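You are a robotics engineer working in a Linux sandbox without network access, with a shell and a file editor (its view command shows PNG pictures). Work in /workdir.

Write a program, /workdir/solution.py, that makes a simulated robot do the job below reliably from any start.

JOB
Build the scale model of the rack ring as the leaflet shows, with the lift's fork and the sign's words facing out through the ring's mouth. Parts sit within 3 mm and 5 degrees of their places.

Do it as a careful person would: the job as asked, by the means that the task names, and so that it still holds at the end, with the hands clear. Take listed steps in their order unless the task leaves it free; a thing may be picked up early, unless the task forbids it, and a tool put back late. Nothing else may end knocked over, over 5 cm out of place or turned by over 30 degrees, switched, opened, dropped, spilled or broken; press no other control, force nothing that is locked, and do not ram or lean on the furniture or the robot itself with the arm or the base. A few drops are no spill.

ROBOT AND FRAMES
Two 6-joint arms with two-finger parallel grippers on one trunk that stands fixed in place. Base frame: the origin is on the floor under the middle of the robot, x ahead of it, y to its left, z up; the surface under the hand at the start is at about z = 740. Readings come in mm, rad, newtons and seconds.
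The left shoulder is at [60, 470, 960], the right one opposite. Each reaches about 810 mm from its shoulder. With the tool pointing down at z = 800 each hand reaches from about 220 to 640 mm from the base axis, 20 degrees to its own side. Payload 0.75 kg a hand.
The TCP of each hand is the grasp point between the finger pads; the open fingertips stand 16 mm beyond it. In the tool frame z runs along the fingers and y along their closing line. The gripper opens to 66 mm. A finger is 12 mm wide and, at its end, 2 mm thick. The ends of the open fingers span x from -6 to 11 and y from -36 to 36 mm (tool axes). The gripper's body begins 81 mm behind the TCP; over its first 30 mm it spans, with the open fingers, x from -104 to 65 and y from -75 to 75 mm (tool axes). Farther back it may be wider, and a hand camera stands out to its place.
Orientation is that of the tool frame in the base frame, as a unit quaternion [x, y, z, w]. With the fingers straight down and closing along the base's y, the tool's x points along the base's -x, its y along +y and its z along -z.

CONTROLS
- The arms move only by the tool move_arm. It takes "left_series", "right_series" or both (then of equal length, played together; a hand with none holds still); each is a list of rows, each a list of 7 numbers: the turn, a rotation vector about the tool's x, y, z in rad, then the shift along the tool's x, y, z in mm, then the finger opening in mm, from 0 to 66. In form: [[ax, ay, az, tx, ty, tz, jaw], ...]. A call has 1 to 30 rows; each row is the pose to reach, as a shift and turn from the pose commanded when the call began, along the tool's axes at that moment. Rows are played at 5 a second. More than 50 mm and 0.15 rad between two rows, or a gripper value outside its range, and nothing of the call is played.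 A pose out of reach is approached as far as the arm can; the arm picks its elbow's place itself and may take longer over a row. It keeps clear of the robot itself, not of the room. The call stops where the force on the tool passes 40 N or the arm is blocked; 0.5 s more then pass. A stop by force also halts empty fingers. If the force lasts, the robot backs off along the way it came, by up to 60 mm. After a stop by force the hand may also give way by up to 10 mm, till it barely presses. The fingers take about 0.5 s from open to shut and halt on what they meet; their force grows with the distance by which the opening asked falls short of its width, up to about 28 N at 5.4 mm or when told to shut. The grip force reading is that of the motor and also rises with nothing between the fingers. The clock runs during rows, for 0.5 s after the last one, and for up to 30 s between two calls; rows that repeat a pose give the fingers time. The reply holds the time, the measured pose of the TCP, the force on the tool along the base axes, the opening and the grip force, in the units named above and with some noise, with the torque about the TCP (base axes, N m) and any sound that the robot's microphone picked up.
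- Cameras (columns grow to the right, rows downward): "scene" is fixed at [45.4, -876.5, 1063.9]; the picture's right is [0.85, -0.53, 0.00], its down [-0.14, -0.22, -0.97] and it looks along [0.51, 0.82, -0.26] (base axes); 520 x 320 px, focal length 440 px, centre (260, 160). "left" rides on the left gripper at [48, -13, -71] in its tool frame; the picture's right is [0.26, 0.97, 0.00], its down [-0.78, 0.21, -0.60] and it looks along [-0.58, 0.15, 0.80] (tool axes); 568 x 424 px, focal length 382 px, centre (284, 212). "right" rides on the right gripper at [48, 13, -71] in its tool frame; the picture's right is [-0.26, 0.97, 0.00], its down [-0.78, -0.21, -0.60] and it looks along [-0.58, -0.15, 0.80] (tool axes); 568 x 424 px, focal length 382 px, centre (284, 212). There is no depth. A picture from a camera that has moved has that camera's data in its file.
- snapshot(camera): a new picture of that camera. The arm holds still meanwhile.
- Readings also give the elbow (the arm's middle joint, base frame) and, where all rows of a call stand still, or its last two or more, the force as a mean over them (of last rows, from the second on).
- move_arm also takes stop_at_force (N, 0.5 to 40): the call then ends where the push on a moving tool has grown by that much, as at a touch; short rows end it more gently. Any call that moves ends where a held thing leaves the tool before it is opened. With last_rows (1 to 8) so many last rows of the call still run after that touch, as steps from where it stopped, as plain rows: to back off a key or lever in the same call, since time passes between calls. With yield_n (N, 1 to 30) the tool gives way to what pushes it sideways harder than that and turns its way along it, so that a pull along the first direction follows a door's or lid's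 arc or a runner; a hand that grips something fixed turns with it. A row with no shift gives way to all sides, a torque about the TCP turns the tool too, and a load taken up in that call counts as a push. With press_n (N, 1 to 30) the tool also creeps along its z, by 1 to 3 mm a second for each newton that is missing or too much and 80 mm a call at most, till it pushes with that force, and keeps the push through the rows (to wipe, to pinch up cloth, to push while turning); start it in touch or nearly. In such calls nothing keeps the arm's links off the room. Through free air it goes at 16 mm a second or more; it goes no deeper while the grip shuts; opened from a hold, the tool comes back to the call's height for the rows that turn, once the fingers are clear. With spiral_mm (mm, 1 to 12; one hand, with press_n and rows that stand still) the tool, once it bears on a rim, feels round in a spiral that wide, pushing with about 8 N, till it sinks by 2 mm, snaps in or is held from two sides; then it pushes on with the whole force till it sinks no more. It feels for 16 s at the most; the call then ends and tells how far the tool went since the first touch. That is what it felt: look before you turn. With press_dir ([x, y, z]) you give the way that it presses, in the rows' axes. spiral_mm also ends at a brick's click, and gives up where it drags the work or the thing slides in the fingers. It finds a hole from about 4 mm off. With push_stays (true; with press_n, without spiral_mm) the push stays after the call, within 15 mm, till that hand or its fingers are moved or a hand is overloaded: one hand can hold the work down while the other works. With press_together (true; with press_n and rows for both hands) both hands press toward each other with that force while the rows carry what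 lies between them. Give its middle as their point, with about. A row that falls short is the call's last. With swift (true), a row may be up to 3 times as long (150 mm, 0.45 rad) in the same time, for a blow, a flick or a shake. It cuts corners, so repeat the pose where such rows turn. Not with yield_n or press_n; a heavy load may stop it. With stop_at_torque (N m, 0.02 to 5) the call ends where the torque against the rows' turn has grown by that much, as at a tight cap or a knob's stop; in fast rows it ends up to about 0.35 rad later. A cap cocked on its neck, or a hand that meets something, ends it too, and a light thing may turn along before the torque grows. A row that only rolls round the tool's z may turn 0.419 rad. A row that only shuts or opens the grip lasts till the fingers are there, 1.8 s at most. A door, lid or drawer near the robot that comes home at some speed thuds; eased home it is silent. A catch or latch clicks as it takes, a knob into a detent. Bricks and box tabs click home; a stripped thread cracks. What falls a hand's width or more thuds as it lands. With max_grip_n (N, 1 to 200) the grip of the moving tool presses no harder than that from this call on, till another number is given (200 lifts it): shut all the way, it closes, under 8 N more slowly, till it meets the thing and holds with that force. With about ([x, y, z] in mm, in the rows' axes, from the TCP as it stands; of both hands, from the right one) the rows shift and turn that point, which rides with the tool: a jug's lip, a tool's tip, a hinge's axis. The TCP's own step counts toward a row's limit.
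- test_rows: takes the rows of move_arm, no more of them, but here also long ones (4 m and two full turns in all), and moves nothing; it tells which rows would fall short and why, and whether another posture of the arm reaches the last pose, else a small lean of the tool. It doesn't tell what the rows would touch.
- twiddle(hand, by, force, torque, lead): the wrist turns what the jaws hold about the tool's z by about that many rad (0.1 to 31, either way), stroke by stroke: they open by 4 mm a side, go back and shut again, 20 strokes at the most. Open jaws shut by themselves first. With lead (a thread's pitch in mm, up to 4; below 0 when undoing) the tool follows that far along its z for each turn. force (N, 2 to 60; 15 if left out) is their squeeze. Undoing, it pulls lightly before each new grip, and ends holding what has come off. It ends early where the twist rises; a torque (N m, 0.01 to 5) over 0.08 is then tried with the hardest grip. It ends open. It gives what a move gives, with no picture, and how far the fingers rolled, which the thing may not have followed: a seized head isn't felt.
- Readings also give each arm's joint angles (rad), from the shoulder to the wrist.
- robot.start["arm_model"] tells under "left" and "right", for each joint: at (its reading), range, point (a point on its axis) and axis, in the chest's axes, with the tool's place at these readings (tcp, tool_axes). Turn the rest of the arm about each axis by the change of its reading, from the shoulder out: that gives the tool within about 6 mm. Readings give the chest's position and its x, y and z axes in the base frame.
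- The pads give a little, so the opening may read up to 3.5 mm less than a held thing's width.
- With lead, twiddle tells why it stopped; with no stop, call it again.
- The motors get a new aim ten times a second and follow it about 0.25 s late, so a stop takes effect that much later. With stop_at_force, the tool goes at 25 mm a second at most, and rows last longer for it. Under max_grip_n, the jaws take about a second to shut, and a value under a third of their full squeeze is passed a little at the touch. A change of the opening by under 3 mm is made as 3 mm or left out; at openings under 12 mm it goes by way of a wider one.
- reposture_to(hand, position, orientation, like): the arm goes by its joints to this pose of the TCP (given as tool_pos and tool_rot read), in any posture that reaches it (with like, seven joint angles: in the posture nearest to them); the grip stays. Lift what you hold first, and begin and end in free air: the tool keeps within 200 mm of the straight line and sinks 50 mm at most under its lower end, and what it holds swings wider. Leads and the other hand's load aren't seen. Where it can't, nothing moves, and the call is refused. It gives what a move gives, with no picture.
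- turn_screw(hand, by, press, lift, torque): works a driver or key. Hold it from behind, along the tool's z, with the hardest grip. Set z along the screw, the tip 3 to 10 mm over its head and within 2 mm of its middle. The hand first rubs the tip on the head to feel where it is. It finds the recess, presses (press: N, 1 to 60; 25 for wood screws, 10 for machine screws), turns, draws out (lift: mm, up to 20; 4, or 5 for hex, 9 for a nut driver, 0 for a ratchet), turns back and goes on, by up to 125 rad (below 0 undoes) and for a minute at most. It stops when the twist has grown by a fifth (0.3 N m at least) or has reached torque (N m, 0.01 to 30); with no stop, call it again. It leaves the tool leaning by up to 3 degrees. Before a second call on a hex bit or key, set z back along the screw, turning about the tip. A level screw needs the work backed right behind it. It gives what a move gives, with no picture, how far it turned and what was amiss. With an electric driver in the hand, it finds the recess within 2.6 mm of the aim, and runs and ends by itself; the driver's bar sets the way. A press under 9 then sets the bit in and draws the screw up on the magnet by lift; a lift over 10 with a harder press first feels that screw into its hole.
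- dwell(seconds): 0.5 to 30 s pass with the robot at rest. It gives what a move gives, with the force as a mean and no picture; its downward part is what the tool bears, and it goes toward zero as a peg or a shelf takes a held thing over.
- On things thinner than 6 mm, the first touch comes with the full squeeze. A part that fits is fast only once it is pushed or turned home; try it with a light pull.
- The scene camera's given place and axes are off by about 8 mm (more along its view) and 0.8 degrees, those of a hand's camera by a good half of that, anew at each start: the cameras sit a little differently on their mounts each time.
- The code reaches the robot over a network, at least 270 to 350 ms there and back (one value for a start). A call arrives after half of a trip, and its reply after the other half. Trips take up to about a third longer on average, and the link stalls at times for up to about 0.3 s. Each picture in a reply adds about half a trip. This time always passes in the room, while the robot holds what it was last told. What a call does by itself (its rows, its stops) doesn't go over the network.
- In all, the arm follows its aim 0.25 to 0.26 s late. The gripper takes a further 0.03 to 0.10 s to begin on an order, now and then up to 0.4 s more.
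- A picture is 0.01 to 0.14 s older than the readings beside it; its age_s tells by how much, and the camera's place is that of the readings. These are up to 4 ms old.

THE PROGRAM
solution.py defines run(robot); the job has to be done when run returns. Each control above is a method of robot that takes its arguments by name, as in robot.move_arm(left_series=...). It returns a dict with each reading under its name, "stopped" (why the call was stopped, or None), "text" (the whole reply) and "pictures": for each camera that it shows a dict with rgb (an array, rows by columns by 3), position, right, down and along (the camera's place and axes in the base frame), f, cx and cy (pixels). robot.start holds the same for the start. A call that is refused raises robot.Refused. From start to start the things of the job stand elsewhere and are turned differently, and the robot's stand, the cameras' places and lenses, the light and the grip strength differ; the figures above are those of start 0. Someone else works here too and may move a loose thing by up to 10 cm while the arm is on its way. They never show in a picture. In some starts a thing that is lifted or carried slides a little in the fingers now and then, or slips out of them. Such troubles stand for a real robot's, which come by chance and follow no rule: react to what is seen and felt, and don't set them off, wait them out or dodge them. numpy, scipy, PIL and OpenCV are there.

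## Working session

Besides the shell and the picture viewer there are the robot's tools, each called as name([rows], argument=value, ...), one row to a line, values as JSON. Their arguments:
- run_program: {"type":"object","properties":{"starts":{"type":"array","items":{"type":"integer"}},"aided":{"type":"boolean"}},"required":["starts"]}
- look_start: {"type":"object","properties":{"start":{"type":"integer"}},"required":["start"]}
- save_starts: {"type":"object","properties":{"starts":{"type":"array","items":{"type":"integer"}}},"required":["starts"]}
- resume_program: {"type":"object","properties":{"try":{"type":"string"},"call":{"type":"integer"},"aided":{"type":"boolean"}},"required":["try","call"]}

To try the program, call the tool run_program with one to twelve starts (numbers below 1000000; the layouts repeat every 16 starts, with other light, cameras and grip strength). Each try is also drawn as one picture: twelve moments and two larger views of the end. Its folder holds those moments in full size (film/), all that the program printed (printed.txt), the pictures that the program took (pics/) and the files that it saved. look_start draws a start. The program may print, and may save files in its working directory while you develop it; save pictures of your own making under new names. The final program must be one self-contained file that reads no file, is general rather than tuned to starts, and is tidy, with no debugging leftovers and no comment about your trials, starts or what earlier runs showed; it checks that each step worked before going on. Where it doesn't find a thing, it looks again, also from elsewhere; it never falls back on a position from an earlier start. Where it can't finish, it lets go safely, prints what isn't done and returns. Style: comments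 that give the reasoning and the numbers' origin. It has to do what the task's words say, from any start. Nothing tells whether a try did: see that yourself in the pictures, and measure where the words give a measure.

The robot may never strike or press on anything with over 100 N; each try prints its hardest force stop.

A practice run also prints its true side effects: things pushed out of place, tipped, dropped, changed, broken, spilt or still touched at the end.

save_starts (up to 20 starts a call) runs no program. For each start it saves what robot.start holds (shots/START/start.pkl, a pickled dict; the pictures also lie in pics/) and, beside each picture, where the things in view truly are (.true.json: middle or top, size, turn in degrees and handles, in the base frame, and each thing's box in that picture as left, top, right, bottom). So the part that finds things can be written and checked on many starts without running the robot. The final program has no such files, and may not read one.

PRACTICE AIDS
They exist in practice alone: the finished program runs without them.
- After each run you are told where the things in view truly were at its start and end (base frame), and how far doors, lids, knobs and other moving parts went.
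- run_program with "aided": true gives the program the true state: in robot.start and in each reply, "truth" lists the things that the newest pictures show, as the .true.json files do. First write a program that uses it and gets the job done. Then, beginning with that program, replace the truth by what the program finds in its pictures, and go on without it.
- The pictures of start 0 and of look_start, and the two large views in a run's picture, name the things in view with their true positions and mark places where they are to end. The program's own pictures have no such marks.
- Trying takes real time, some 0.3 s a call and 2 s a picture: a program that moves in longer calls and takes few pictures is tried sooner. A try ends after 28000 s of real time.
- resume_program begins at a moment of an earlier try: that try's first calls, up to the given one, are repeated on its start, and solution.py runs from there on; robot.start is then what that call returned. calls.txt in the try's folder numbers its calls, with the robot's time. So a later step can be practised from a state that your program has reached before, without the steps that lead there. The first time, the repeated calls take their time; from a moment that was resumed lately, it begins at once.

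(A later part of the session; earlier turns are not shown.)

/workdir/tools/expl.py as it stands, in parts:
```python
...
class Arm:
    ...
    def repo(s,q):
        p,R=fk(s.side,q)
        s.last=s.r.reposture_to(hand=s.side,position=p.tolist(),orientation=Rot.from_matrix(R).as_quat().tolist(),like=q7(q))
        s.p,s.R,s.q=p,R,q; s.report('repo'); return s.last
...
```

View /workdir/view/a.png

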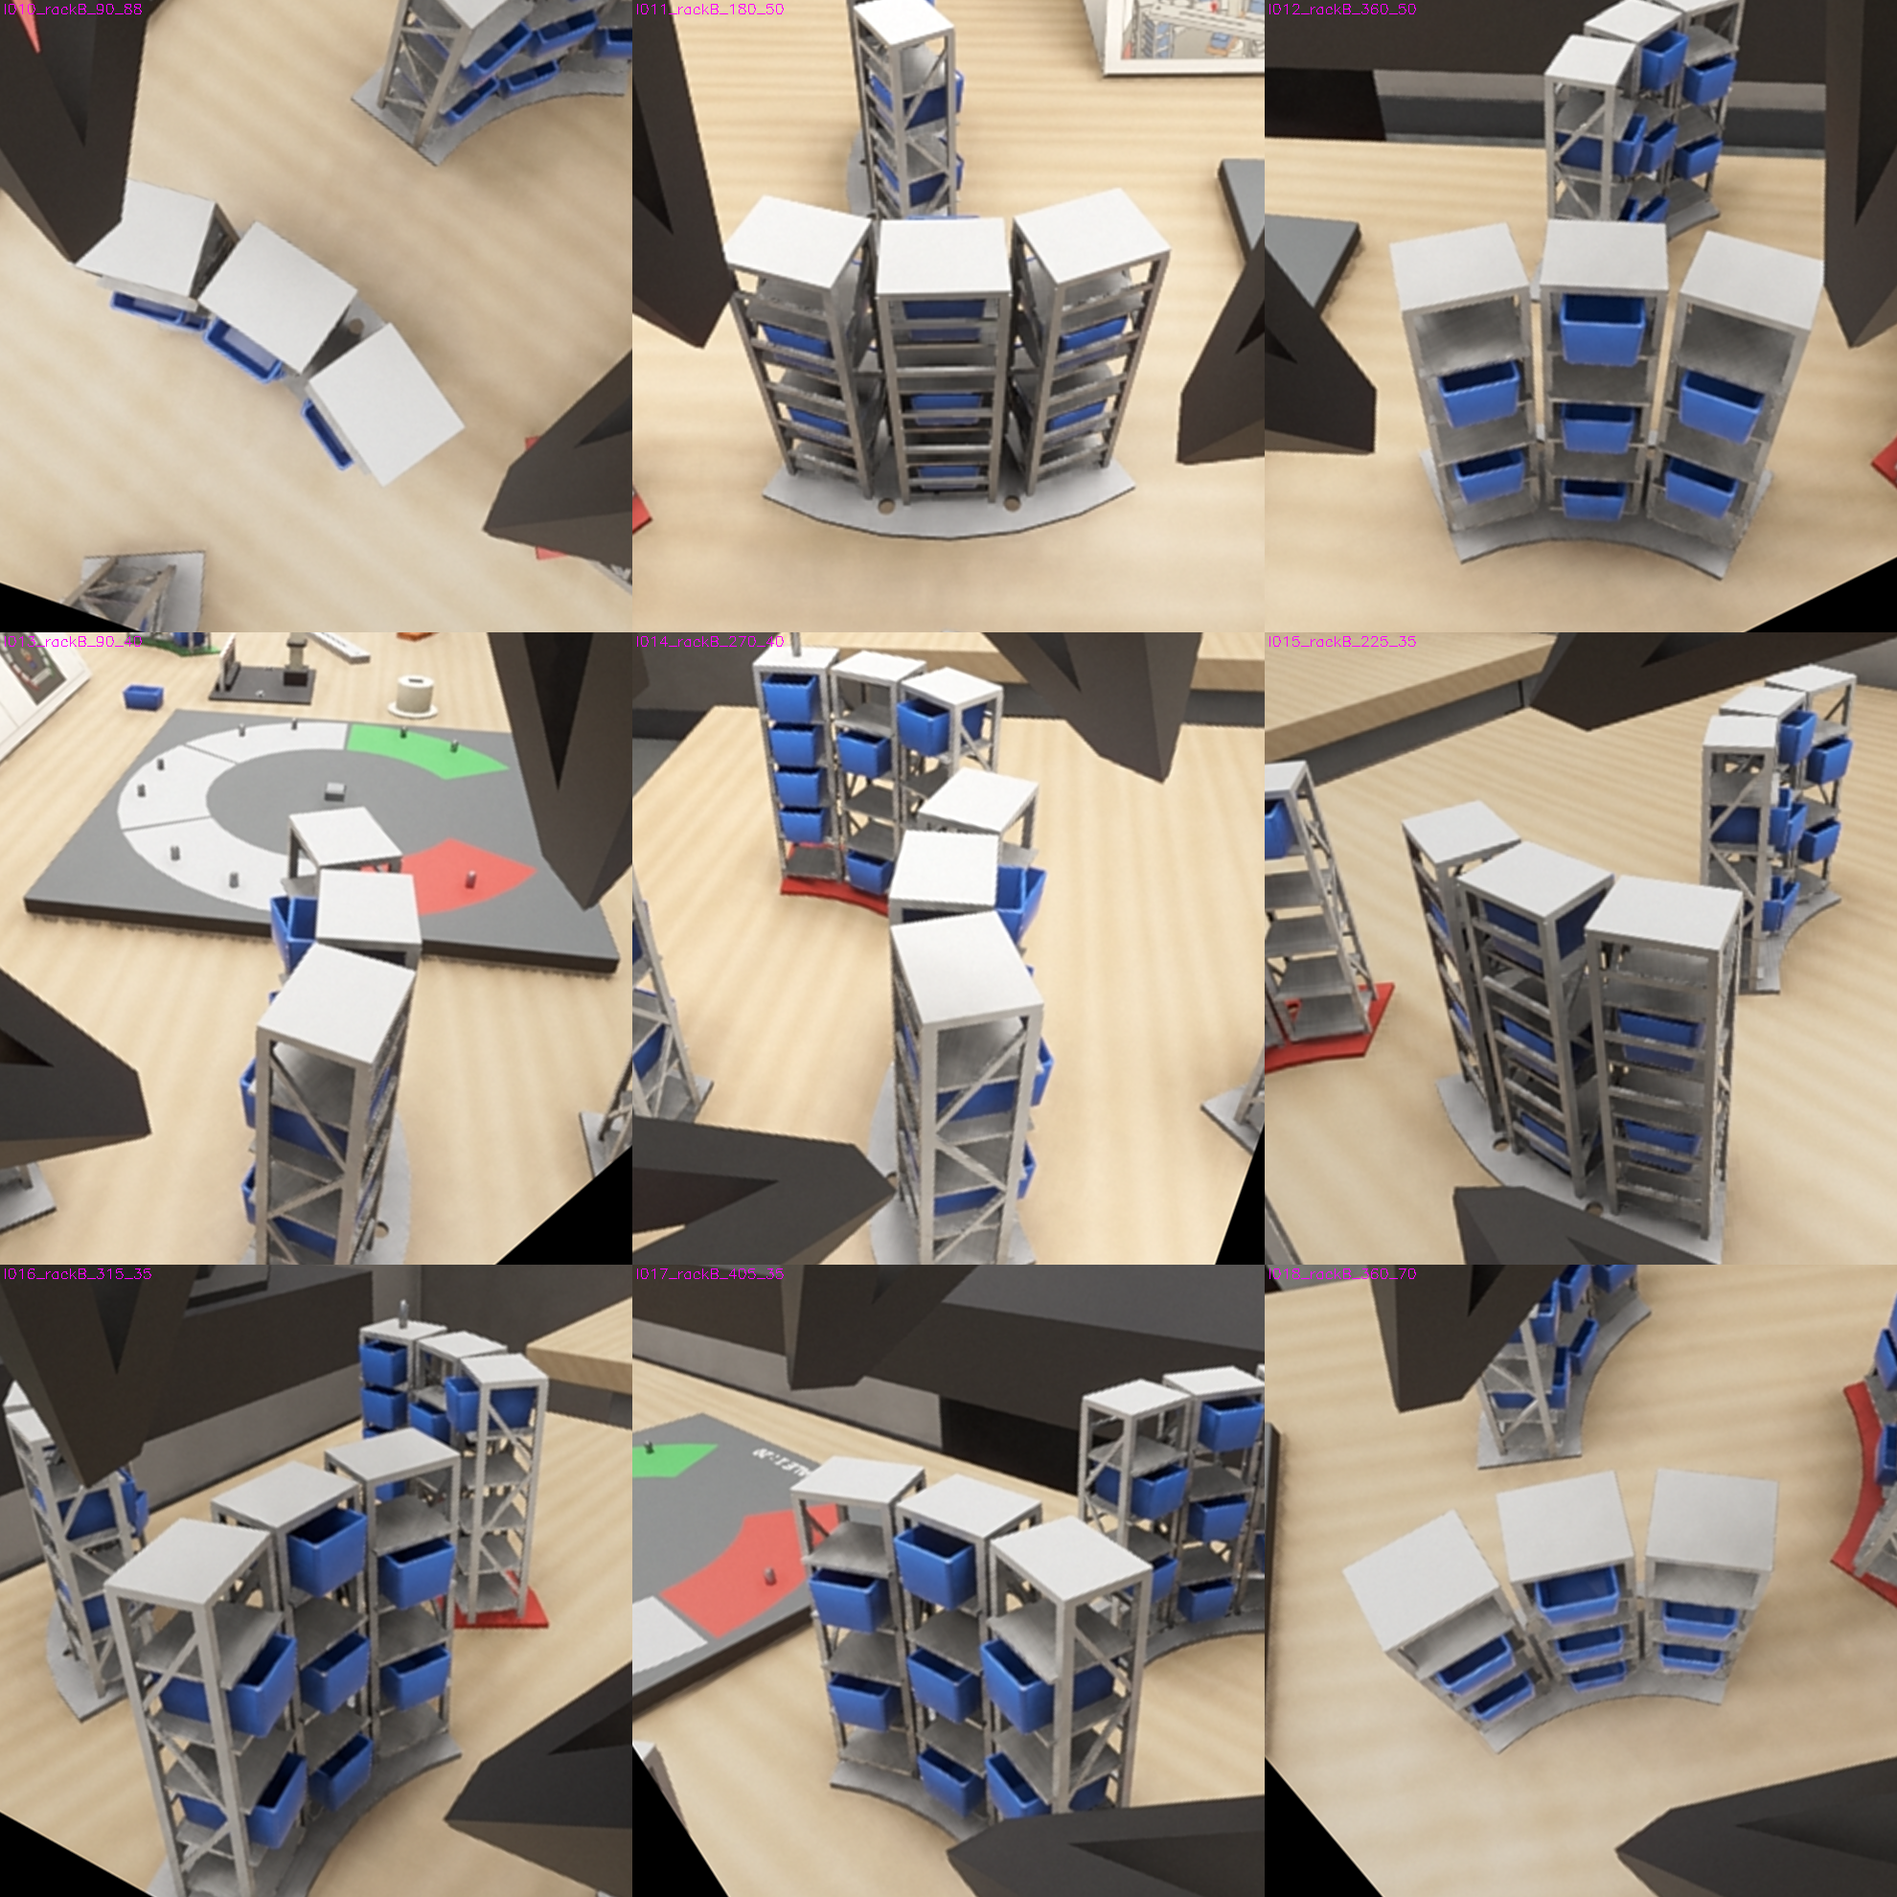

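View /workdir/view/c.png

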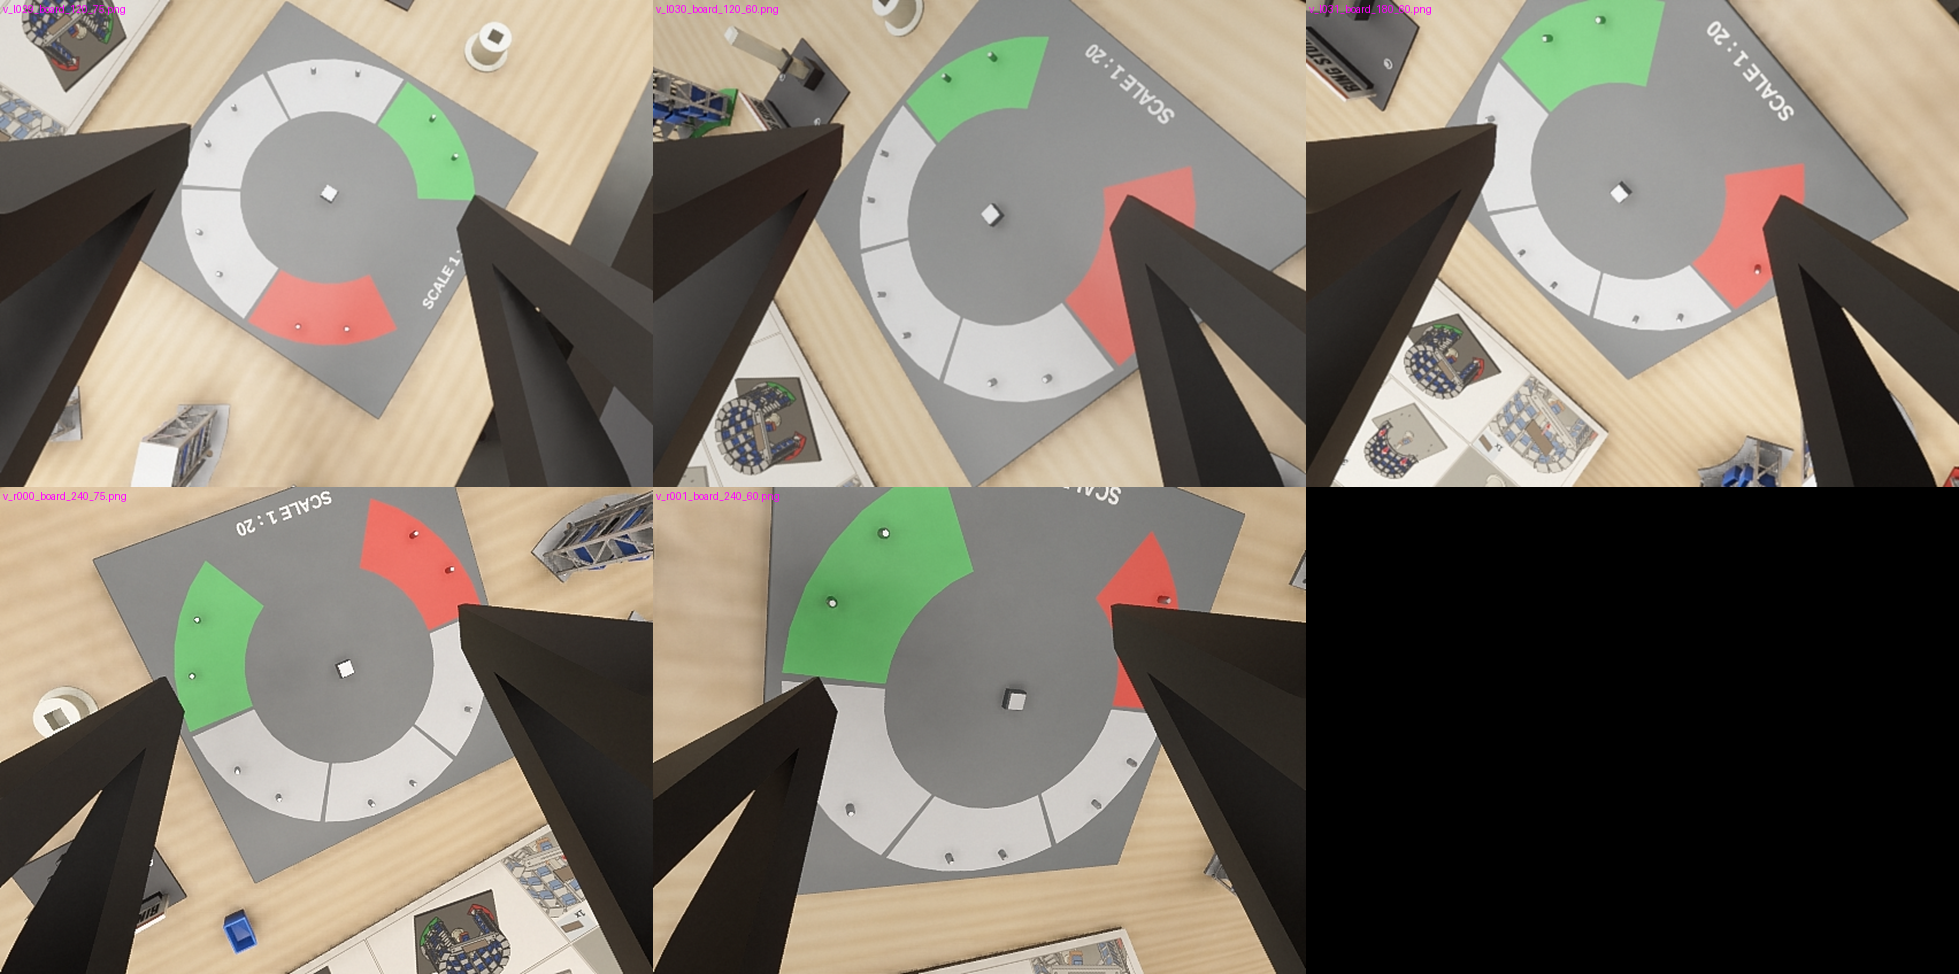

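View /workdir/view/d.png

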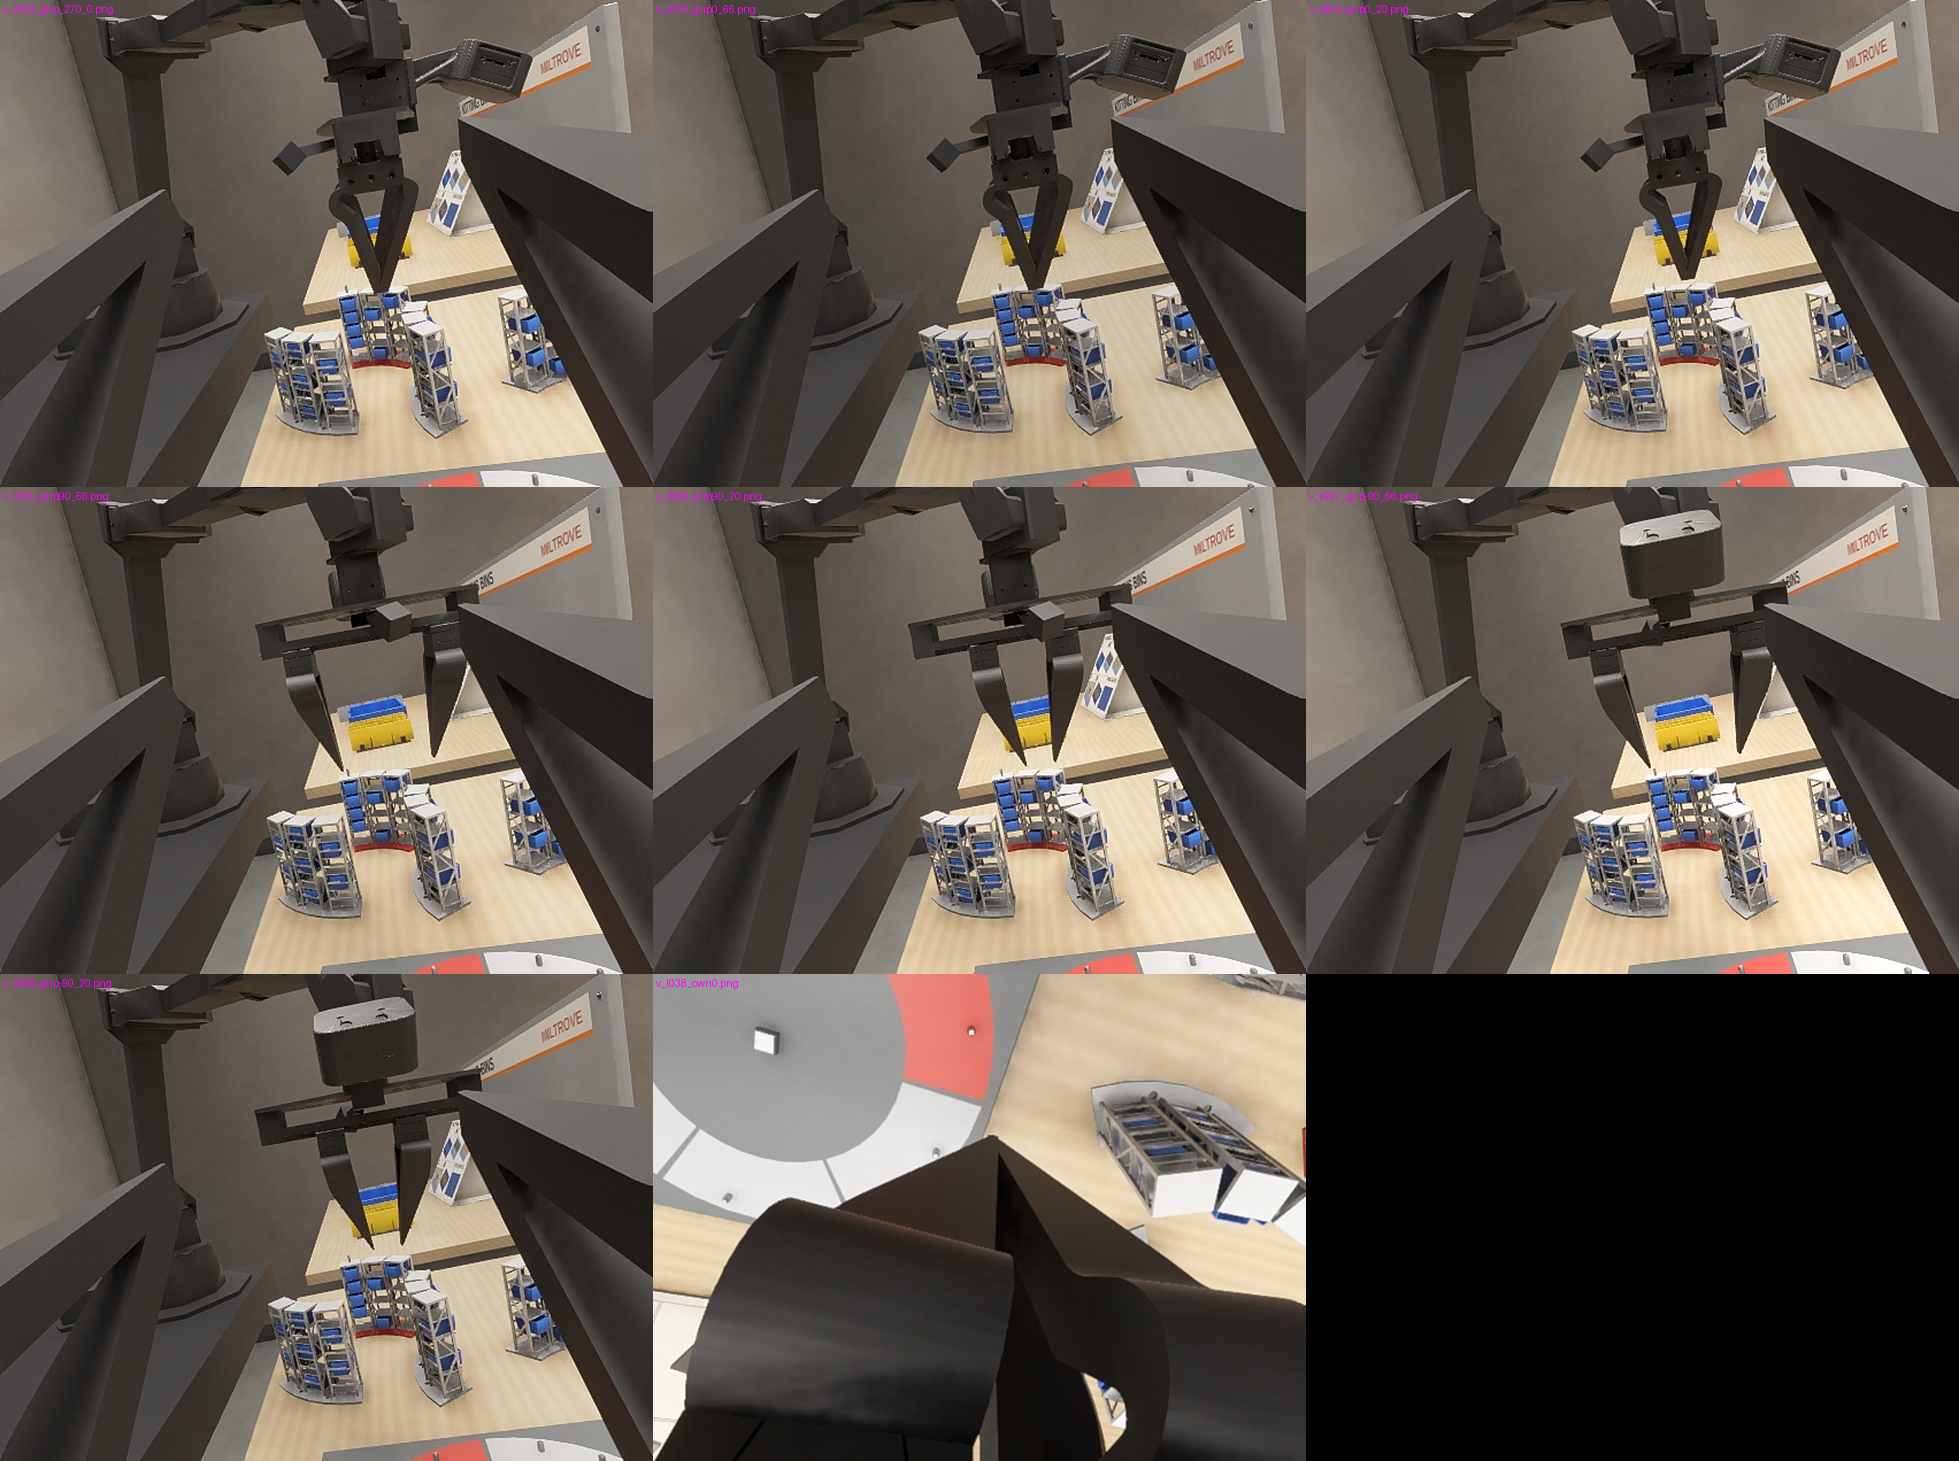

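```bash
cd /workdir; python3 - <<'E'
import pickle,numpy as np,cv2
# finger outlines across starts
for side in ('left',):
    acc=np.zeros((424,568),np.float32)
    for s in range(16):
        im=pickle.load(open(f'shots/{s}/start.pkl','rb'))['pictures'][side]['rgb']
        acc+=(im.max(2)<65)
    a=cv2.resize((acc/16*255).astype(np.uint8),None,fx=1.5,fy=1.5)
d=pickle.load(open('runs/005_start6/v_l029_board_120_75.pkl','rb'))
im=d['rgb']; print(im.dtype, d['truth'][0])
b=cv2.resize(im[130:209,330:436],None,fx=8,fy=8,interpolation=cv2.INTER_NEAREST)[:636]
b=np.pad(b,((0,636-b.shape[0]),(0,0),(0,0)))
cv2.imwrite('view/a.png',np.hstack([np.dstack([a]*3),b[...,::-1]]))
print(im[165,405:420])
E
```

```text
uint8 {'name': 'model board', 'centre': [416.0, 24.0, 750.0], 'size': [280.0, 280.0, 20.0], 'yaw': -94.0, 'tilt': 0, 'foot_top_z': [740.0, 760.0]}
[[136 216 142]
 [137 216 142]
 [136 215 141]
 [136 216 141]
 [136 216 141]
 [138 216 142]
 [143 214 147]
 [151 202 153]
 [144 170 145]
 [151 159 151]
 [155 157 154]
 [155 156 155]
 [155 156 155]
 [156 157 156]
 [156 157 156]]
```

View /workdir/view/a.png

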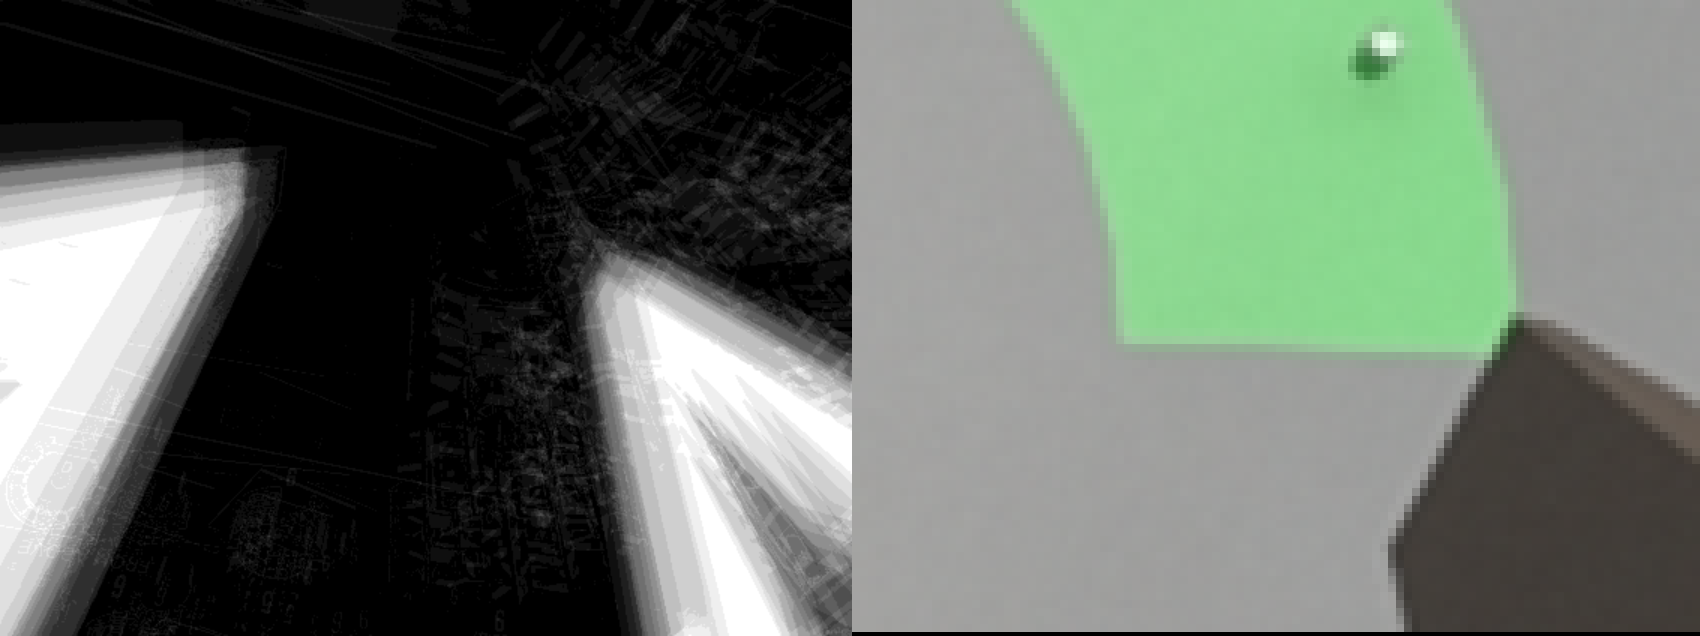

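```bash
mkdir -p /workdir/src; cd /workdir; cat > src/a_geom.py <<'E'
import itertools

import cv2
import numpy as np
from scipy.spatial import ConvexHull, cKDTree
from scipy.spatial.transform import Rotation

# ======================================================================================
# Poses: 4 x 4 matrices, millimetres and radians
# ======================================================================================

DEG = np.pi / 180
X, Y, Z = np.eye(3)
TABLE = 740.0  # height of the table top, from the task


def pose(R=None, p=(0, 0, 0)):
    T = np.eye(4)
    if R is not None:
        T[:3, :3] = R
    T[:3, 3] = p
    return T


def rot(v):
    """Rotation matrix of a rotation vector."""
    return cv2.Rodrigues(np.asarray(v, float))[0]


def rotvec(R):
    return Rotation.from_matrix(R).as_rotvec()


def shift(*p):
    return pose(None, p if len(p) == 3 else p[0])


def turn(v):
    return pose(rot(v))


def flat(x, y, z, yaw):
    return pose(rot(Z * yaw), (x, y, z))


def inv(T):
    return pose(T[:3, :3].T, -T[:3, :3].T @ T[:3, 3])


def carry(T, P):
    """Points P, given in the frame T, in T's parent frame."""
    return np.asarray(P, float) @ T[:3, :3].T + T[:3, 3]


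def nudged(T, d):
    """T turned about its own origin by d[:3] and shifted by d[3:], both in its parent's axes."""
    return pose(rot(d[:3]) @ T[:3, :3], T[:3, 3] + d[3:])


def gap(A, B):
    """The d for which nudged(B, d) is A."""
    return np.r_[rotvec(A[:3, :3] @ B[:3, :3].T), A[:3, 3] - B[:3, 3]]


def norm(v):
    return np.linalg.norm(v, axis=-1)


def unit(v):
    v = np.asarray(v, float)
    return v / np.maximum(norm(v), 1e-9)[..., None]


def yaw_of(T):
    return np.arctan2(T[1, 0], T[0, 0])


def grid(*axes):
    return np.array(list(itertools.product(*axes)), float)


E
cat > src/c_shape.py <<'E'
# ======================================================================================
# Shapes: convex solids, which hide things and collide, and points along the visible edges
# ======================================================================================

def rect(x0, x1, y0, y1):
    return np.array([[x0, y0], [x1, y0], [x1, y1], [x0, y1]], float)


def square(width):
    return rect(-width / 2, width / 2, -width / 2, width / 2)


def arc(radius, first, last, pieces):
    a = np.linspace(first, last, pieces + 1) * DEG
    return radius * np.c_[np.cos(a), np.sin(a)]


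def circle(radius, pieces=24):
    return arc(radius, 0, 360, pieces)[:-1]


def at_height(outline, z):
    return np.c_[outline, np.full(len(outline), float(z))]


class Solid:
    """A convex body as its corners and its planes (normal, offset; negative inside)."""

    def __init__(self, corners):
        self.corners = np.asarray(corners, float)
        self.planes = np.unique(ConvexHull(self.corners).equations.round(5), axis=0)
        self.centre = (self.corners.min(0) + self.corners.max(0)) / 2
        self.radius = norm(self.corners - self.centre).max()

    def distance(self, P):
        """Signed distance of points; a little too small off the corners, which errs on the safe side."""
        return (P @ self.planes[:, :3].T + self.planes[:, 3]).max(-1)

    def hides(self, eye, P, grow):
        """Which of the points lie behind this body (grown by so many mm), seen from the eye."""
        rays = P - eye
        u = np.clip(rays @ (self.centre - eye) / (rays * rays).sum(1), 0, 1)
        near = np.flatnonzero(norm(eye + u[:, None] * rays - self.centre) < self.radius + 2 * max(grow, 0))
        hidden = np.zeros(len(P), bool)
        if len(near):
            outside = self.planes[:, :3] @ eye + self.planes[:, 3] - grow
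            rate = rays[near] @ self.planes[:, :3].T
            rate[np.abs(rate) < 1e-9] = 1e-9
            meet = -outside / rate
            enter = np.where(rate < 0, meet, 0).max(1)
            leave = np.where(rate > 0, meet, 1).min(1)
            hidden[near] = np.maximum(enter, 0) < np.minimum(leave, 1)
        return hidden


class Shape:
    """A rigid thing as the cameras see it. Edge points are laid out `spacing` mm apart."""

    def __init__(self, spacing):
        self.spacing = spacing
        self.solids, self.rows, self.patches = [], [], []
        self.lines = 0

    def count(self, length):
        return max(1, int(round(length / self.spacing)))

    def line(self, a, b, weight=1.0, faces=None):
        """An edge from a to b. With faces (two normals) it shows only where it is the outline."""
        a, b = np.asarray(a, float), np.asarray(b, float)
        n = self.count(norm(b - a))
        faces = np.zeros(6) if faces is None else np.ravel(faces)
        for u in (np.arange(n) + 0.5) / n:
            self.rows.append(np.r_[a + u * (b - a), (b - a) / n, faces, weight, self.lines])
        self.lines += 1

    def loop(self, points, weight=1.0):
        first = self.lines
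        for a, b in zip(points, np.roll(points, -1, 0)):
            self.line(a, b, weight)
            if len(points) > 8:  # the pieces of a curve count as one edge
                self.lines = first
        self.lines = max(self.lines, first + 1)

    def body(self, low, high, edges=(1, 1, 1), solid=True, rounded=False):
        """A body between two rings of points; edges weighs its low ring, its sides and its high ring."""
        if solid:
            self.solids.append(Solid(np.r_[low, high]))
        if edges[0]:
            self.loop(low, edges[0])
        if edges[2]:
            self.loop(high, edges[2])
        if edges[1]:
            normals = unit(np.cross(np.roll(low, -1, 0) - low, high - low))
            for k in range(len(low)):
                self.line(low[k], high[k], edges[1], (normals[k - 1], normals[k]) if rounded else None)

    def prism(self, outline, z0, z1, edges=(1, 1, 1), top=None, place=np.eye(4), **options):
        low, high = at_height(outline, z0), at_height(outline if top is None else top, z1)
        self.body(carry(place, low), carry(place, high), edges, **options)

    def patch(self, colour, points, normal=Z):
        """Points of the surface that show this colour."""
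        self.patches += [(colour, np.asarray(p, float), np.asarray(normal, float)) for p in points]

    def done(self):
        rows = np.array(self.rows)
        self.P, self.step, self.faces = rows[:, :3], rows[:, 3:6], rows[:, 6:12].reshape(-1, 2, 3)
        self.weight, self.edge = rows[:, 12], rows[:, 13].astype(int)
        self.corners = np.vstack([s.corners for s in self.solids])
        self.centre = (self.corners.min(0) + self.corners.max(0)) / 2
        self.radius = norm(self.corners - self.centre).max()
        return self

    def distance(self, P):
        return np.min([s.distance(P) for s in self.solids], 0)

    def hides(self, eye, P, grow):
        hidden = np.zeros(len(P), bool)
        rays = P - eye
        u = np.clip(rays @ (self.centre - eye) / (rays * rays).sum(1), 0, 1)
        near = np.flatnonzero(norm(eye + u[:, None] * rays - self.centre) < self.radius + 2 * max(grow, 0))
        if len(near):
            hidden[near] = np.any([s.hides(eye, P[near], grow) for s in self.solids], 0)
        return hidden


E
cat > src/e_fit.py <<'E'
# ======================================================================================
# Fitting shapes to pictures by their edges
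# ======================================================================================

class Var:
    """A pose that a fit may change, with what is known of it beforehand.

    spread is (turn in rad, shift in mm), six such numbers, or a covariance; None holds it fixed."""

    def __init__(self, T, spread=None):
        self.T, self.prior = T.copy(), T.copy()
        self.cov = None if spread is None else np.asarray(spread, float)
        if spread is not None and self.cov.ndim == 1:
            self.cov = np.diag(np.repeat(self.cov, 6 // len(self.cov)) ** 2)
        self.free = spread is not None
        self.info = np.linalg.inv(self.cov) if self.free else None


def product(chain):
    T = np.eye(4)
    for var in chain:
        T = T @ var.T
    return T


class Picture:
    """One picture, with its gradients in brightness and two colour differences."""

    # Colour differences are weighted up: white parts on pale wood differ mostly in hue.
    MIX = np.array([[0.333, 0.333, 0.333], [0.7, -0.7, 0], [0.5, 0.5, -1.0]], np.float32)

    def __init__(self, shot):
        self.rgb = np.asarray(shot["rgb"], np.uint8)
        self.f, self.c = float(shot["f"]), np.array([shot["cx"], shot["cy"]]) - 0.5
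        axes = np.c_[shot["right"], shot["down"], shot["along"]]
        self.given = pose(Rotation.from_matrix(axes).as_matrix(), shot["position"])
        self.size = np.array(self.rgb.shape[1::-1])
        image = cv2.GaussianBlur(self.rgb.astype(np.float32) @ self.MIX.T, (0, 0), 0.6)
        self.gx = cv2.Sobel(image, -1, 1, 0, scale=1 / 8)
        self.gy = cv2.Sobel(image, -1, 0, 1, scale=1 / 8)
        self.grain = max(0.7, float(np.percentile(np.hypot(norm(self.gx), norm(self.gy)), 40)))

    def project(self, P):
        """Pixels of points given in the camera's frame."""
        return self.f * P[..., :2] / np.maximum(P[..., 2:], 1.0) + self.c

    def inside(self, uv, margin=2):
        return ((uv > margin) & (uv < self.size - 1 - margin)).all(-1)

    def edges_near(self, uv, normal, reach, most=4):
        """The strongest edges across each normal: their offsets (px) and their credibility (0 to 1)."""
        steps = np.arange(-reach - 1, reach + 2)
        along = normal[:, ::-1] * [-1, 1]
        across, askew = 0, 0
        for side in (-1.2, 0, 1.2):  # a short stretch of the edge evens out grain and jags
            at = (uv + side * along)[:, None] + steps[:, None] * normal[:, None]
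            gx, gy = (cv2.remap(g, at.astype(np.float32), None, cv2.INTER_CUBIC) for g in (self.gx, self.gy))
            across = across + (gx * normal[:, :1, None] + gy * normal[:, 1:, None]) / 3
            askew = askew + (gx * along[:, :1, None] + gy * along[:, 1:, None]) / 3
        across, askew = norm(across), norm(askew)[:, 1:-1]
        before, here, after = across[:, :-2], across[:, 1:-1], across[:, 2:]
        peak = (here >= before) & (here > after)
        offset = steps[1:-1] + 0.5 * (after - before) / np.maximum(2 * here - before - after, 1e-6)
        strength = np.maximum(here - 2 * askew - 1.2 * self.grain, 0) * peak
        # Sharpening leaves a faint echo beside each strong edge.
        strength *= here > 0.3 * cv2.dilate(here.astype(np.float32), np.ones((1, 7)))
        best = np.argsort(-strength, 1)[:, :most]
        strength = np.take_along_axis(strength, best, 1)
        return np.take_along_axis(offset, best, 1).clip(-reach - 1, reach + 1), strength / (strength + 3.0)


class Sight:
    """One shape in one picture. Camera and shape are each placed by a chain of Vars."""

    def __init__(self, picture, camera, shape, chain, blockers=(), trust=1.0):
        self.picture, self.camera, self.shape, self.chain = picture, camera, shape, chain
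        self.blockers, self.trust = blockers, trust  # blockers: (shape, chain, mm to grow it by)

    def relative(self):
        return inv(product(self.camera)) @ product(self.chain)

    def choose(self):
        """Pick the edge points that can be seen, and weigh them by the length of edge they stand for."""
        shape, picture, M = self.shape, self.picture, self.relative()
        eye, P = inv(M)[:3, 3], carry(M, shape.P)
        facing = np.einsum("nkd,nd->nk", shape.faces, eye - shape.P)
        keep = np.flatnonzero((P[:, 2] > 15) & picture.inside(picture.project(P)) & (facing.prod(1) <= 0))
        keep = keep[~shape.hides(eye, shape.P[keep], -0.12)]
        for other, chain, grow in self.blockers:
            to_other = inv(product(chain)) @ product(self.chain)
            keep = keep[~other.hides(carry(to_other, eye), carry(to_other, shape.P[keep]), grow)]
        uv = picture.project(P[keep])
        along = picture.project(carry(M, shape.P[keep] + 0.1 * shape.step[keep])) - uv
        length, along = 10 * norm(along), unit(along)
        weight = shape.weight[keep] * np.minimum(length / 4, 1)
        if len(keep) > 1:  # two edges within 2.5 px blur into one that lies at neither
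            i, j = cKDTree(uv).query_pairs(4.0, output_type="ndarray").T
            apart = np.abs(cross2(along[i], uv[j] - uv[i]))
            close = (np.abs(cross2(along[i], along[j])) < 0.25) & (apart > 0.35) & (apart < 2.5)
            close &= shape.edge[keep[i]] != shape.edge[keep[j]]
            weight[np.unique(np.r_[i[close], j[close]])] *= 0.25
        self.keep, self.uv, self.weight = keep, uv, weight
        self.normal = along[:, ::-1] * [1, -1]

    def measure(self, reach):
        self.choose()
        self.offset = self.credit = np.zeros((0, 4))
        if len(self.keep):
            self.offset, self.credit = self.picture.edges_near(self.uv, self.normal, reach)

    def errors(self, blur):
        """Per point: how far (px) the matching edge lies along the normal, and how sure the match is."""
        uv = self.picture.project(carry(self.relative(), self.shape.P[self.keep]))
        miss = self.offset - ((uv - self.uv) * self.normal).sum(1)[:, None]
        like = self.credit * np.exp(-0.5 * (miss / blur) ** 2)
        total = like.sum(1)
        return (like * miss).sum(1) / (total + 1e-9), total / (total + 0.12)

    def pulls(self):
        """World points, and the pixels along each normal that a world shift of the point makes."""
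        C = product(self.camera)
        P = carry(product(self.chain), self.shape.P[self.keep])
        Pc = carry(inv(C), P)
        slope = np.c_[self.normal, -(self.normal * Pc[:, :2]).sum(1) / Pc[:, 2]] * self.picture.f / Pc[:, 2:]
        return P, slope @ C[:3, :3].T

    def jacobian(self, index):
        P, slope = self.pulls()
        J = np.zeros((len(P), 6 * len(index)))
        for chain, sign in ((self.chain, 1), (self.camera, -1)):
            parent = np.eye(4)
            for var in chain:
                here = parent @ var.T
                if var.free:
                    k, R = 6 * index[id(var)], parent[:3, :3]
                    J[:, k:k + 6] += sign * np.c_[np.cross(P - here[:3, 3], slope) @ R, slope @ R]
                parent = here
        return J

    def support(self):
        """How many points' worth of edge should show, and the share of it that does."""
        sure = self.errors(0.9)[1]
        return self.weight.sum(), (self.weight * sure).sum() / (self.weight.sum() + 1e-9)


def cross2(a, b):
    return a[..., 0] * b[..., 1] - a[..., 1] * b[..., 0]


def fit(sights, reaches=(10, 6, 4, 3)):
    """Move the free Vars till the shapes' edges lie on the pictures' edges; leaves each Var's cov.

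    Every point is drawn softly to all edges near it, and the softness shrinks with the reach."""
    free = list({id(v): v for s in sights for v in s.camera + s.chain if v.free}.values())
    index = {id(v): k for k, v in enumerate(free)}
    for reach in reaches:
        for s in sights:
            s.measure(reach)
        for blur in np.geomspace(reach / 2, max(reach / 5, 0.6), 5):
            H, g = np.zeros((6 * len(free),) * 2), np.zeros(6 * len(free))
            for k, v in enumerate(free):
                H[6 * k:6 * k + 6, 6 * k:6 * k + 6] = v.info
                g[6 * k:6 * k + 6] = v.info @ gap(v.prior, v.T)
            for s in sights:
                if len(s.keep):
                    miss, sure = s.errors(blur)
                    w = s.weight * sure
                    # Points of one edge share its errors, so a long edge counts less than its points.
                    edge = s.shape.edge[s.keep]
                    w = s.trust * w / (1 + np.bincount(edge, w)[edge] / 12) / (0.6 * blur) ** 2
                    J = s.jacobian(index)
                    H += J.T @ (w[:, None] * J)
                    g += J.T @ (w * miss)
            step = np.linalg.solve(H, g)
            for k, v in enumerate(free):
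                v.T = nudged(v.T, step[6 * k:6 * k + 6])
    cov = np.linalg.inv(H)
    for k, v in enumerate(free):
        v.cov = cov[6 * k:6 * k + 6, 6 * k:6 * k + 6]


E
cat > tools/dev.py <<'E'
import glob,pickle,sys,os
_ns=globals()
for _f in sorted(glob.glob('/workdir/src/*.py')):
    exec(compile(open(_f).read(),_f,'exec'),_ns)
np.set_printoptions(precision=2,suppress=True,linewidth=200)
def load(f): return pickle.load(open(f,'rb'))
def draw(sights,scale=2,img=None,crop=None):
    p=sights[0].picture
    im=cv2.resize(p.rgb,None,fx=scale,fy=scale,interpolation=cv2.INTER_CUBIC) if img is None else img
    for s in sights:
        s.measure(3)
        if not len(s.keep): continue
        miss,sure=s.errors(0.9)
        for uv,k,w in zip(s.uv,sure,s.weight):
            c=(0,255,0) if k>0.5 else (255,0,0)
            cv2.circle(im,tuple((((uv+0.5)*scale-0.5)*16).astype(int)),16 if scale>1.5 else 8,c,-1,cv2.LINE_AA,4)
    if crop:
        uv=np.vstack([s.uv for s in sights[:1]]); c=(uv.min(0)+uv.max(0))/2*scale if len(uv) else np.array([284,212])*scale
        im=cv2.getRectSubPix(im,(crop,crop),tuple(c))
    return im
def sheet(ims,cols,name='view/a.png'):
    ims=list(ims)
    while len(ims)%cols: ims.append(ims[0]*0)
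    cv2.imwrite('/workdir/'+name,np.vstack([np.hstack(ims[i:i+cols]) for i in range(0,len(ims),cols)])[...,::-1])
def true_pose(t): return flat(t['centre'][0],t['centre'][1],t['foot_top_z'][0],t['yaw']*DEG)
E
python3 - <<'E'
exec(open('/workdir/tools/dev.py').read())
# rectify the board from hand-picked features to read its dimensions
d=load('runs/005_start6/v_r000_board_240_75.pkl'); p=Picture(d)
px=(np.array([[93,560],[255,883],[346,669]])-[0,487])/1.15
print(px)
cv2.imwrite('view/a.png',cv2.resize(p.rgb,None,fx=3,fy=3,interpolation=cv2.INTER_CUBIC)[...,::-1])
E
```

```text
[[ 80.87  63.48]
 [221.74 344.35]
 [300.87 158.26]]
```

```bash
cd /workdir; python3 - <<'E'
s=open('src/e_fit.py').read()
s=s.replace('''    def project(self, P):
        """Pixels''','''        self.fields = {}

    def field(self, blur):
        """Thin edges as unit numbers of twice their angle, blurred so that a lone edge still gives 1.

        Summed along a shape's edges, true edges add up while clutter cancels out."""
        if blur not in self.fields:
            g = (self.gx * self.gx - self.gy * self.gy).sum(2) + 2j * (self.gx * self.gy).sum(2)
            size, angle = np.sqrt(np.abs(g)).astype(np.float32), np.angle(g) / 2
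            rows, columns = np.indices(size.shape, np.float32)
            du, dv = np.cos(angle).astype(np.float32), np.sin(angle).astype(np.float32)
            for sign in (1, -1):
                beside = cv2.remap(np.sqrt(np.abs(g)).astype(np.float32), columns + sign * du, rows + sign * dv,
                                   cv2.INTER_LINEAR)
                size = size * (size >= beside)
            size = np.maximum(size - 1.8 * self.grain, 0)
            thin = size / (size + 2.0) * np.exp(2j * angle)
            soft = [cv2.GaussianBlur(part.astype(np.float32), (0, 0), blur) for part in (thin.real, thin.imag)]
            soft = (soft[0] + 1j * soft[1]) * blur * 2.5
            self.fields[blur] = np.pad(soft / np.maximum(np.abs(soft), 1), 1).astype(np.complex64)
        return self.fields[blur]

    def agreement(self, uv, normal, blur):
        """From -1 to 1: how well the picture shows an edge with this normal at these pixels."""
        at = np.clip(np.rint(uv).astype(int) + 1, 0, self.size + 1)
        return (self.field(blur)[at[..., 1], at[..., 0]] * (normal[..., 0] - 1j * normal[..., 1]) ** 2).real

    def project(self, P):
        """Pixels''').replace('''40)))

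        self.fields''','''40)))
        self.fields''')
s+='''def aim_search(sights, turn_by, roll_by, blur=2.0, most=3):
    """The likeliest turns of the camera (up to so many rad) that bring the shapes onto the picture's edges."""
    picture, camera = sights[0].picture, product(sights[0].camera)
    for s in sights:
        s.choose()
    P = np.vstack([carry(s.relative(), s.shape.P[s.keep]) for s in sights])
    normal, weight = np.vstack([s.normal for s in sights]), np.hstack([s.weight for s in sights])
    if len(P) < 5:
        return []
    some = np.linspace(0, len(P) - 1, min(len(P), 260)).astype(int)
    P, normal, weight = P[some], normal[some], weight[some]
    pitch = 1.5 * blur / picture.f
    spread = np.sqrt(np.mean(norm(picture.project(P) - picture.project(P).mean(0)) ** 2)) + 1
    pans = np.arange(-turn_by, turn_by + 1e-9, pitch)
    rolls = np.linspace(-roll_by, roll_by, 1 + 2 * int(np.ceil(roll_by * spread / (1.5 * blur))))
    axis = unit(P.mean(0))
    across = unit(np.cross(Y, axis))
    turns = Rotation.from_rotvec(grid(pans, pans) @ np.array([across, np.cross(axis, across)])).as_matrix()
    score = np.array([picture.agreement(picture.project((P @ rot(axis * roll).T) @ turns.transpose(0, 2, 1)),
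                                        normal, blur) @ weight for roll in rolls])
    best = score.max(0).reshape(len(pans), -1).astype(np.float32)
    peaks = np.flatnonzero(best == cv2.dilate(best, np.ones((5, 5))))
    peaks = peaks[np.argsort(-best.flat[peaks])][:most]
    return [camera @ pose((turns[k] @ rot(axis * rolls[score[:, k].argmax()])).T) for k in peaks]


'''
open('src/e_fit.py','w').write(s)
E
cat > tools/pfit.py <<'E'
# offline: fit a shape's dimensions over many views
class Frozen(Shape):
    counts=None
    def count(self,length):
        self.k=getattr(self,'k',-1)+1
        if self.k>=len(Frozen.counts): Frozen.counts.append(Shape.count(self,length))
        return Frozen.counts[self.k]
def pfit(build,params,names,sights,reaches=(6,4,3,3,3),sig=2.0,verbose=True):
    params=dict(params); p0=dict(params); Frozen.counts=[]
    free=list({id(v): v for s in sights for v in s.camera+s.chain if v.free}.values())
    index={id(v):k for k,v in enumerate(free)}; n=6*len(free); m=len(names)
    for reach in reaches:
        sh=build(Frozen,**params)
        dP=np.array([(build(Frozen,**{**params,k:params[k]+0.01}).P-sh.P)/0.01 for k in names])
        for s in sights: s.shape=sh; s.measure(reach)
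        for blur in np.geomspace(reach/2,max(reach/5,0.6),5):
            H=np.zeros((n+m,n+m)); g=np.zeros(n+m)
            for k,v in enumerate(free):
                H[6*k:6*k+6,6*k:6*k+6]=v.info; g[6*k:6*k+6]=v.info@gap(v.prior,v.T)
            for k,nm in enumerate(names): H[n+k,n+k]=1/sig**2; g[n+k]=(p0[nm]-params[nm])/sig**2
            for s in sights:
                if not len(s.keep): continue
                miss,sure=s.errors(blur); w=s.weight*sure; e=s.shape.edge[s.keep]
                w=w/(1+np.bincount(e,w)[e]/12)/(0.6*blur)**2
                _,slope=s.pulls(); sl=slope@product(s.chain)[:3,:3]
                J=np.c_[s.jacobian(index),np.einsum('knd,nd->nk',dP[:,s.keep],sl)]
                H+=J.T@(w[:,None]*J); g+=J.T@(w*miss)
            st=np.linalg.solve(H,g)
            for k,v in enumerate(free): v.T=nudged(v.T,st[6*k:6*k+6])
            for k,nm in enumerate(names): params[nm]+=st[n+k]; sh.P+=dP[k]*st[n+k]
    C=np.linalg.inv(H)
    if verbose: print(', '.join(f'{nm}={params[nm]:.2f}({np.sqrt(C[n+k,n+k]):.2f})' for k,nm in enumerate(names)))
    return params
def acquire(pic,shape,chain,spread=(4*DEG,8),turn_by=8*DEG,roll_by=6*DEG,blockers=lambda cam:(),blur=3.0):
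    cam=Var(pic.given,spread); s=Sight(pic,[cam],shape,chain,blockers(cam)); best=None
    for T in aim_search([s],turn_by,roll_by,blur,4):
        cam.T=T; fit([s],(12,8,5,3)); s.measure(3); n,sh=s.support()
        if best is None or n*(sh-0.3)>best[0]: best=(n*(sh-0.3),cam.T.copy(),n,sh)
    if best: cam.T=best[1]
    s.q=best[2:] if best else (0,0)
    return s
E
cat > tools/m_board.py <<'E'
def board(Shape,t=12,ri=80,ro=132,half=29.3,rp=118,ap=10,dp=5,hp=6,ht=8,dt=2.5,ws=12,hs=5,hs2=7,wt=10,w=140,pi=8,po=8):
    s=Shape(4.0)
    s.prism(square(2*w),0,t,(0.2,0.3,1))
    for a in (-30,30,90,150,210):
        o=at_height(arc(ro,a-half,a+half,int(po)),t); i=at_height(arc(ri,a-half,a+half,int(pi)),t)
        for ring in (o,i):
            k=s.lines
            for p,q in zip(ring,ring[1:]): s.line(p,q); s.lines=k
            s.lines=k+1
        s.line(o[0],i[0]); s.line(o[-1],i[-1])
    s.spacing=1.5
    for a in (-30,30,90,150,210):
        for c in arc(rp,a-ap,a+ap,1):
            s.prism(c+circle(dp/2,12),t,t+hp,(1,1,0),rounded=True)
            s.prism(c+circle(dp/2,12),t+hp,t+ht,(0,0,1),top=c+circle(dt/2,12))
    s.prism(square(ws),t,t+hs); s.prism(square(ws),t+hs,t+hs2,(0,0,1),top=square(wt))
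    return s.done()
E
python3 - <<'E'
exec(open('/workdir/tools/dev.py').read()); exec(open('/workdir/tools/pfit.py').read()); exec(open('/workdir/tools/m_board.py').read())
import time
ss=[]
for f in sorted(glob.glob('runs/005_start6/v_*board*.pkl'))+['runs/005_start6/v_l038_own0.pkl']:
    d=load(f); p=Picture(d); B=Var(flat(416,24,740,-94*DEG)); t=time.time()
    s=acquire(p,board(Shape),[B]); print(s.q,gap(s.camera[0].T,p.given)*np.repeat([1/DEG,1],3),time.time()-t); ss.append(s)
P=dict(t=12,ri=80,ro=132,half=29.3,rp=118,ap=10)
P=pfit(board,P,['ri','ro','half','rp','ap'],ss,(10,8,6,4,3,3))
sheet([draw([s],1.15) for s in ss],3)
E
```

```text
(np.float64(640.9261509577458), np.float64(0.7731693726675191)) [-0.24  1.16 -0.98  5.84  5.42  2.14] 0.6321516036987305
(np.float64(670.8135771476959), np.float64(0.7671106669227516)) [-1.23  1.23 -1.58  5.02  4.2   7.83] 0.6167104244232178
(np.float64(585.1007753967885), np.float64(0.7095494946260007)) [ 0.76  1.75 -0.83  3.33  4.18  4.13] 0.5875837802886963
(np.float64(635.9461824498096), np.float64(0.7508131443107112)) [-2.55 -3.93  2.84 -4.97  8.4  -7.57] 0.6056458950042725
(np.float64(675.623064955358), np.float64(0.667842108702442)) [-2.42 -3.82  4.43 -5.28  4.46 -5.88] 0.4307074546813965
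(np.float64(383.16548176343395), np.float64(0.5621465381652399)) [ 0.46  2.32 -0.5   3.22  2.91  5.79] 0.28514957427978516
ri=80.06(0.03), ro=132.51(0.03), half=29.08(0.01), rp=119.57(0.04), ap=10.00(0.02)
```

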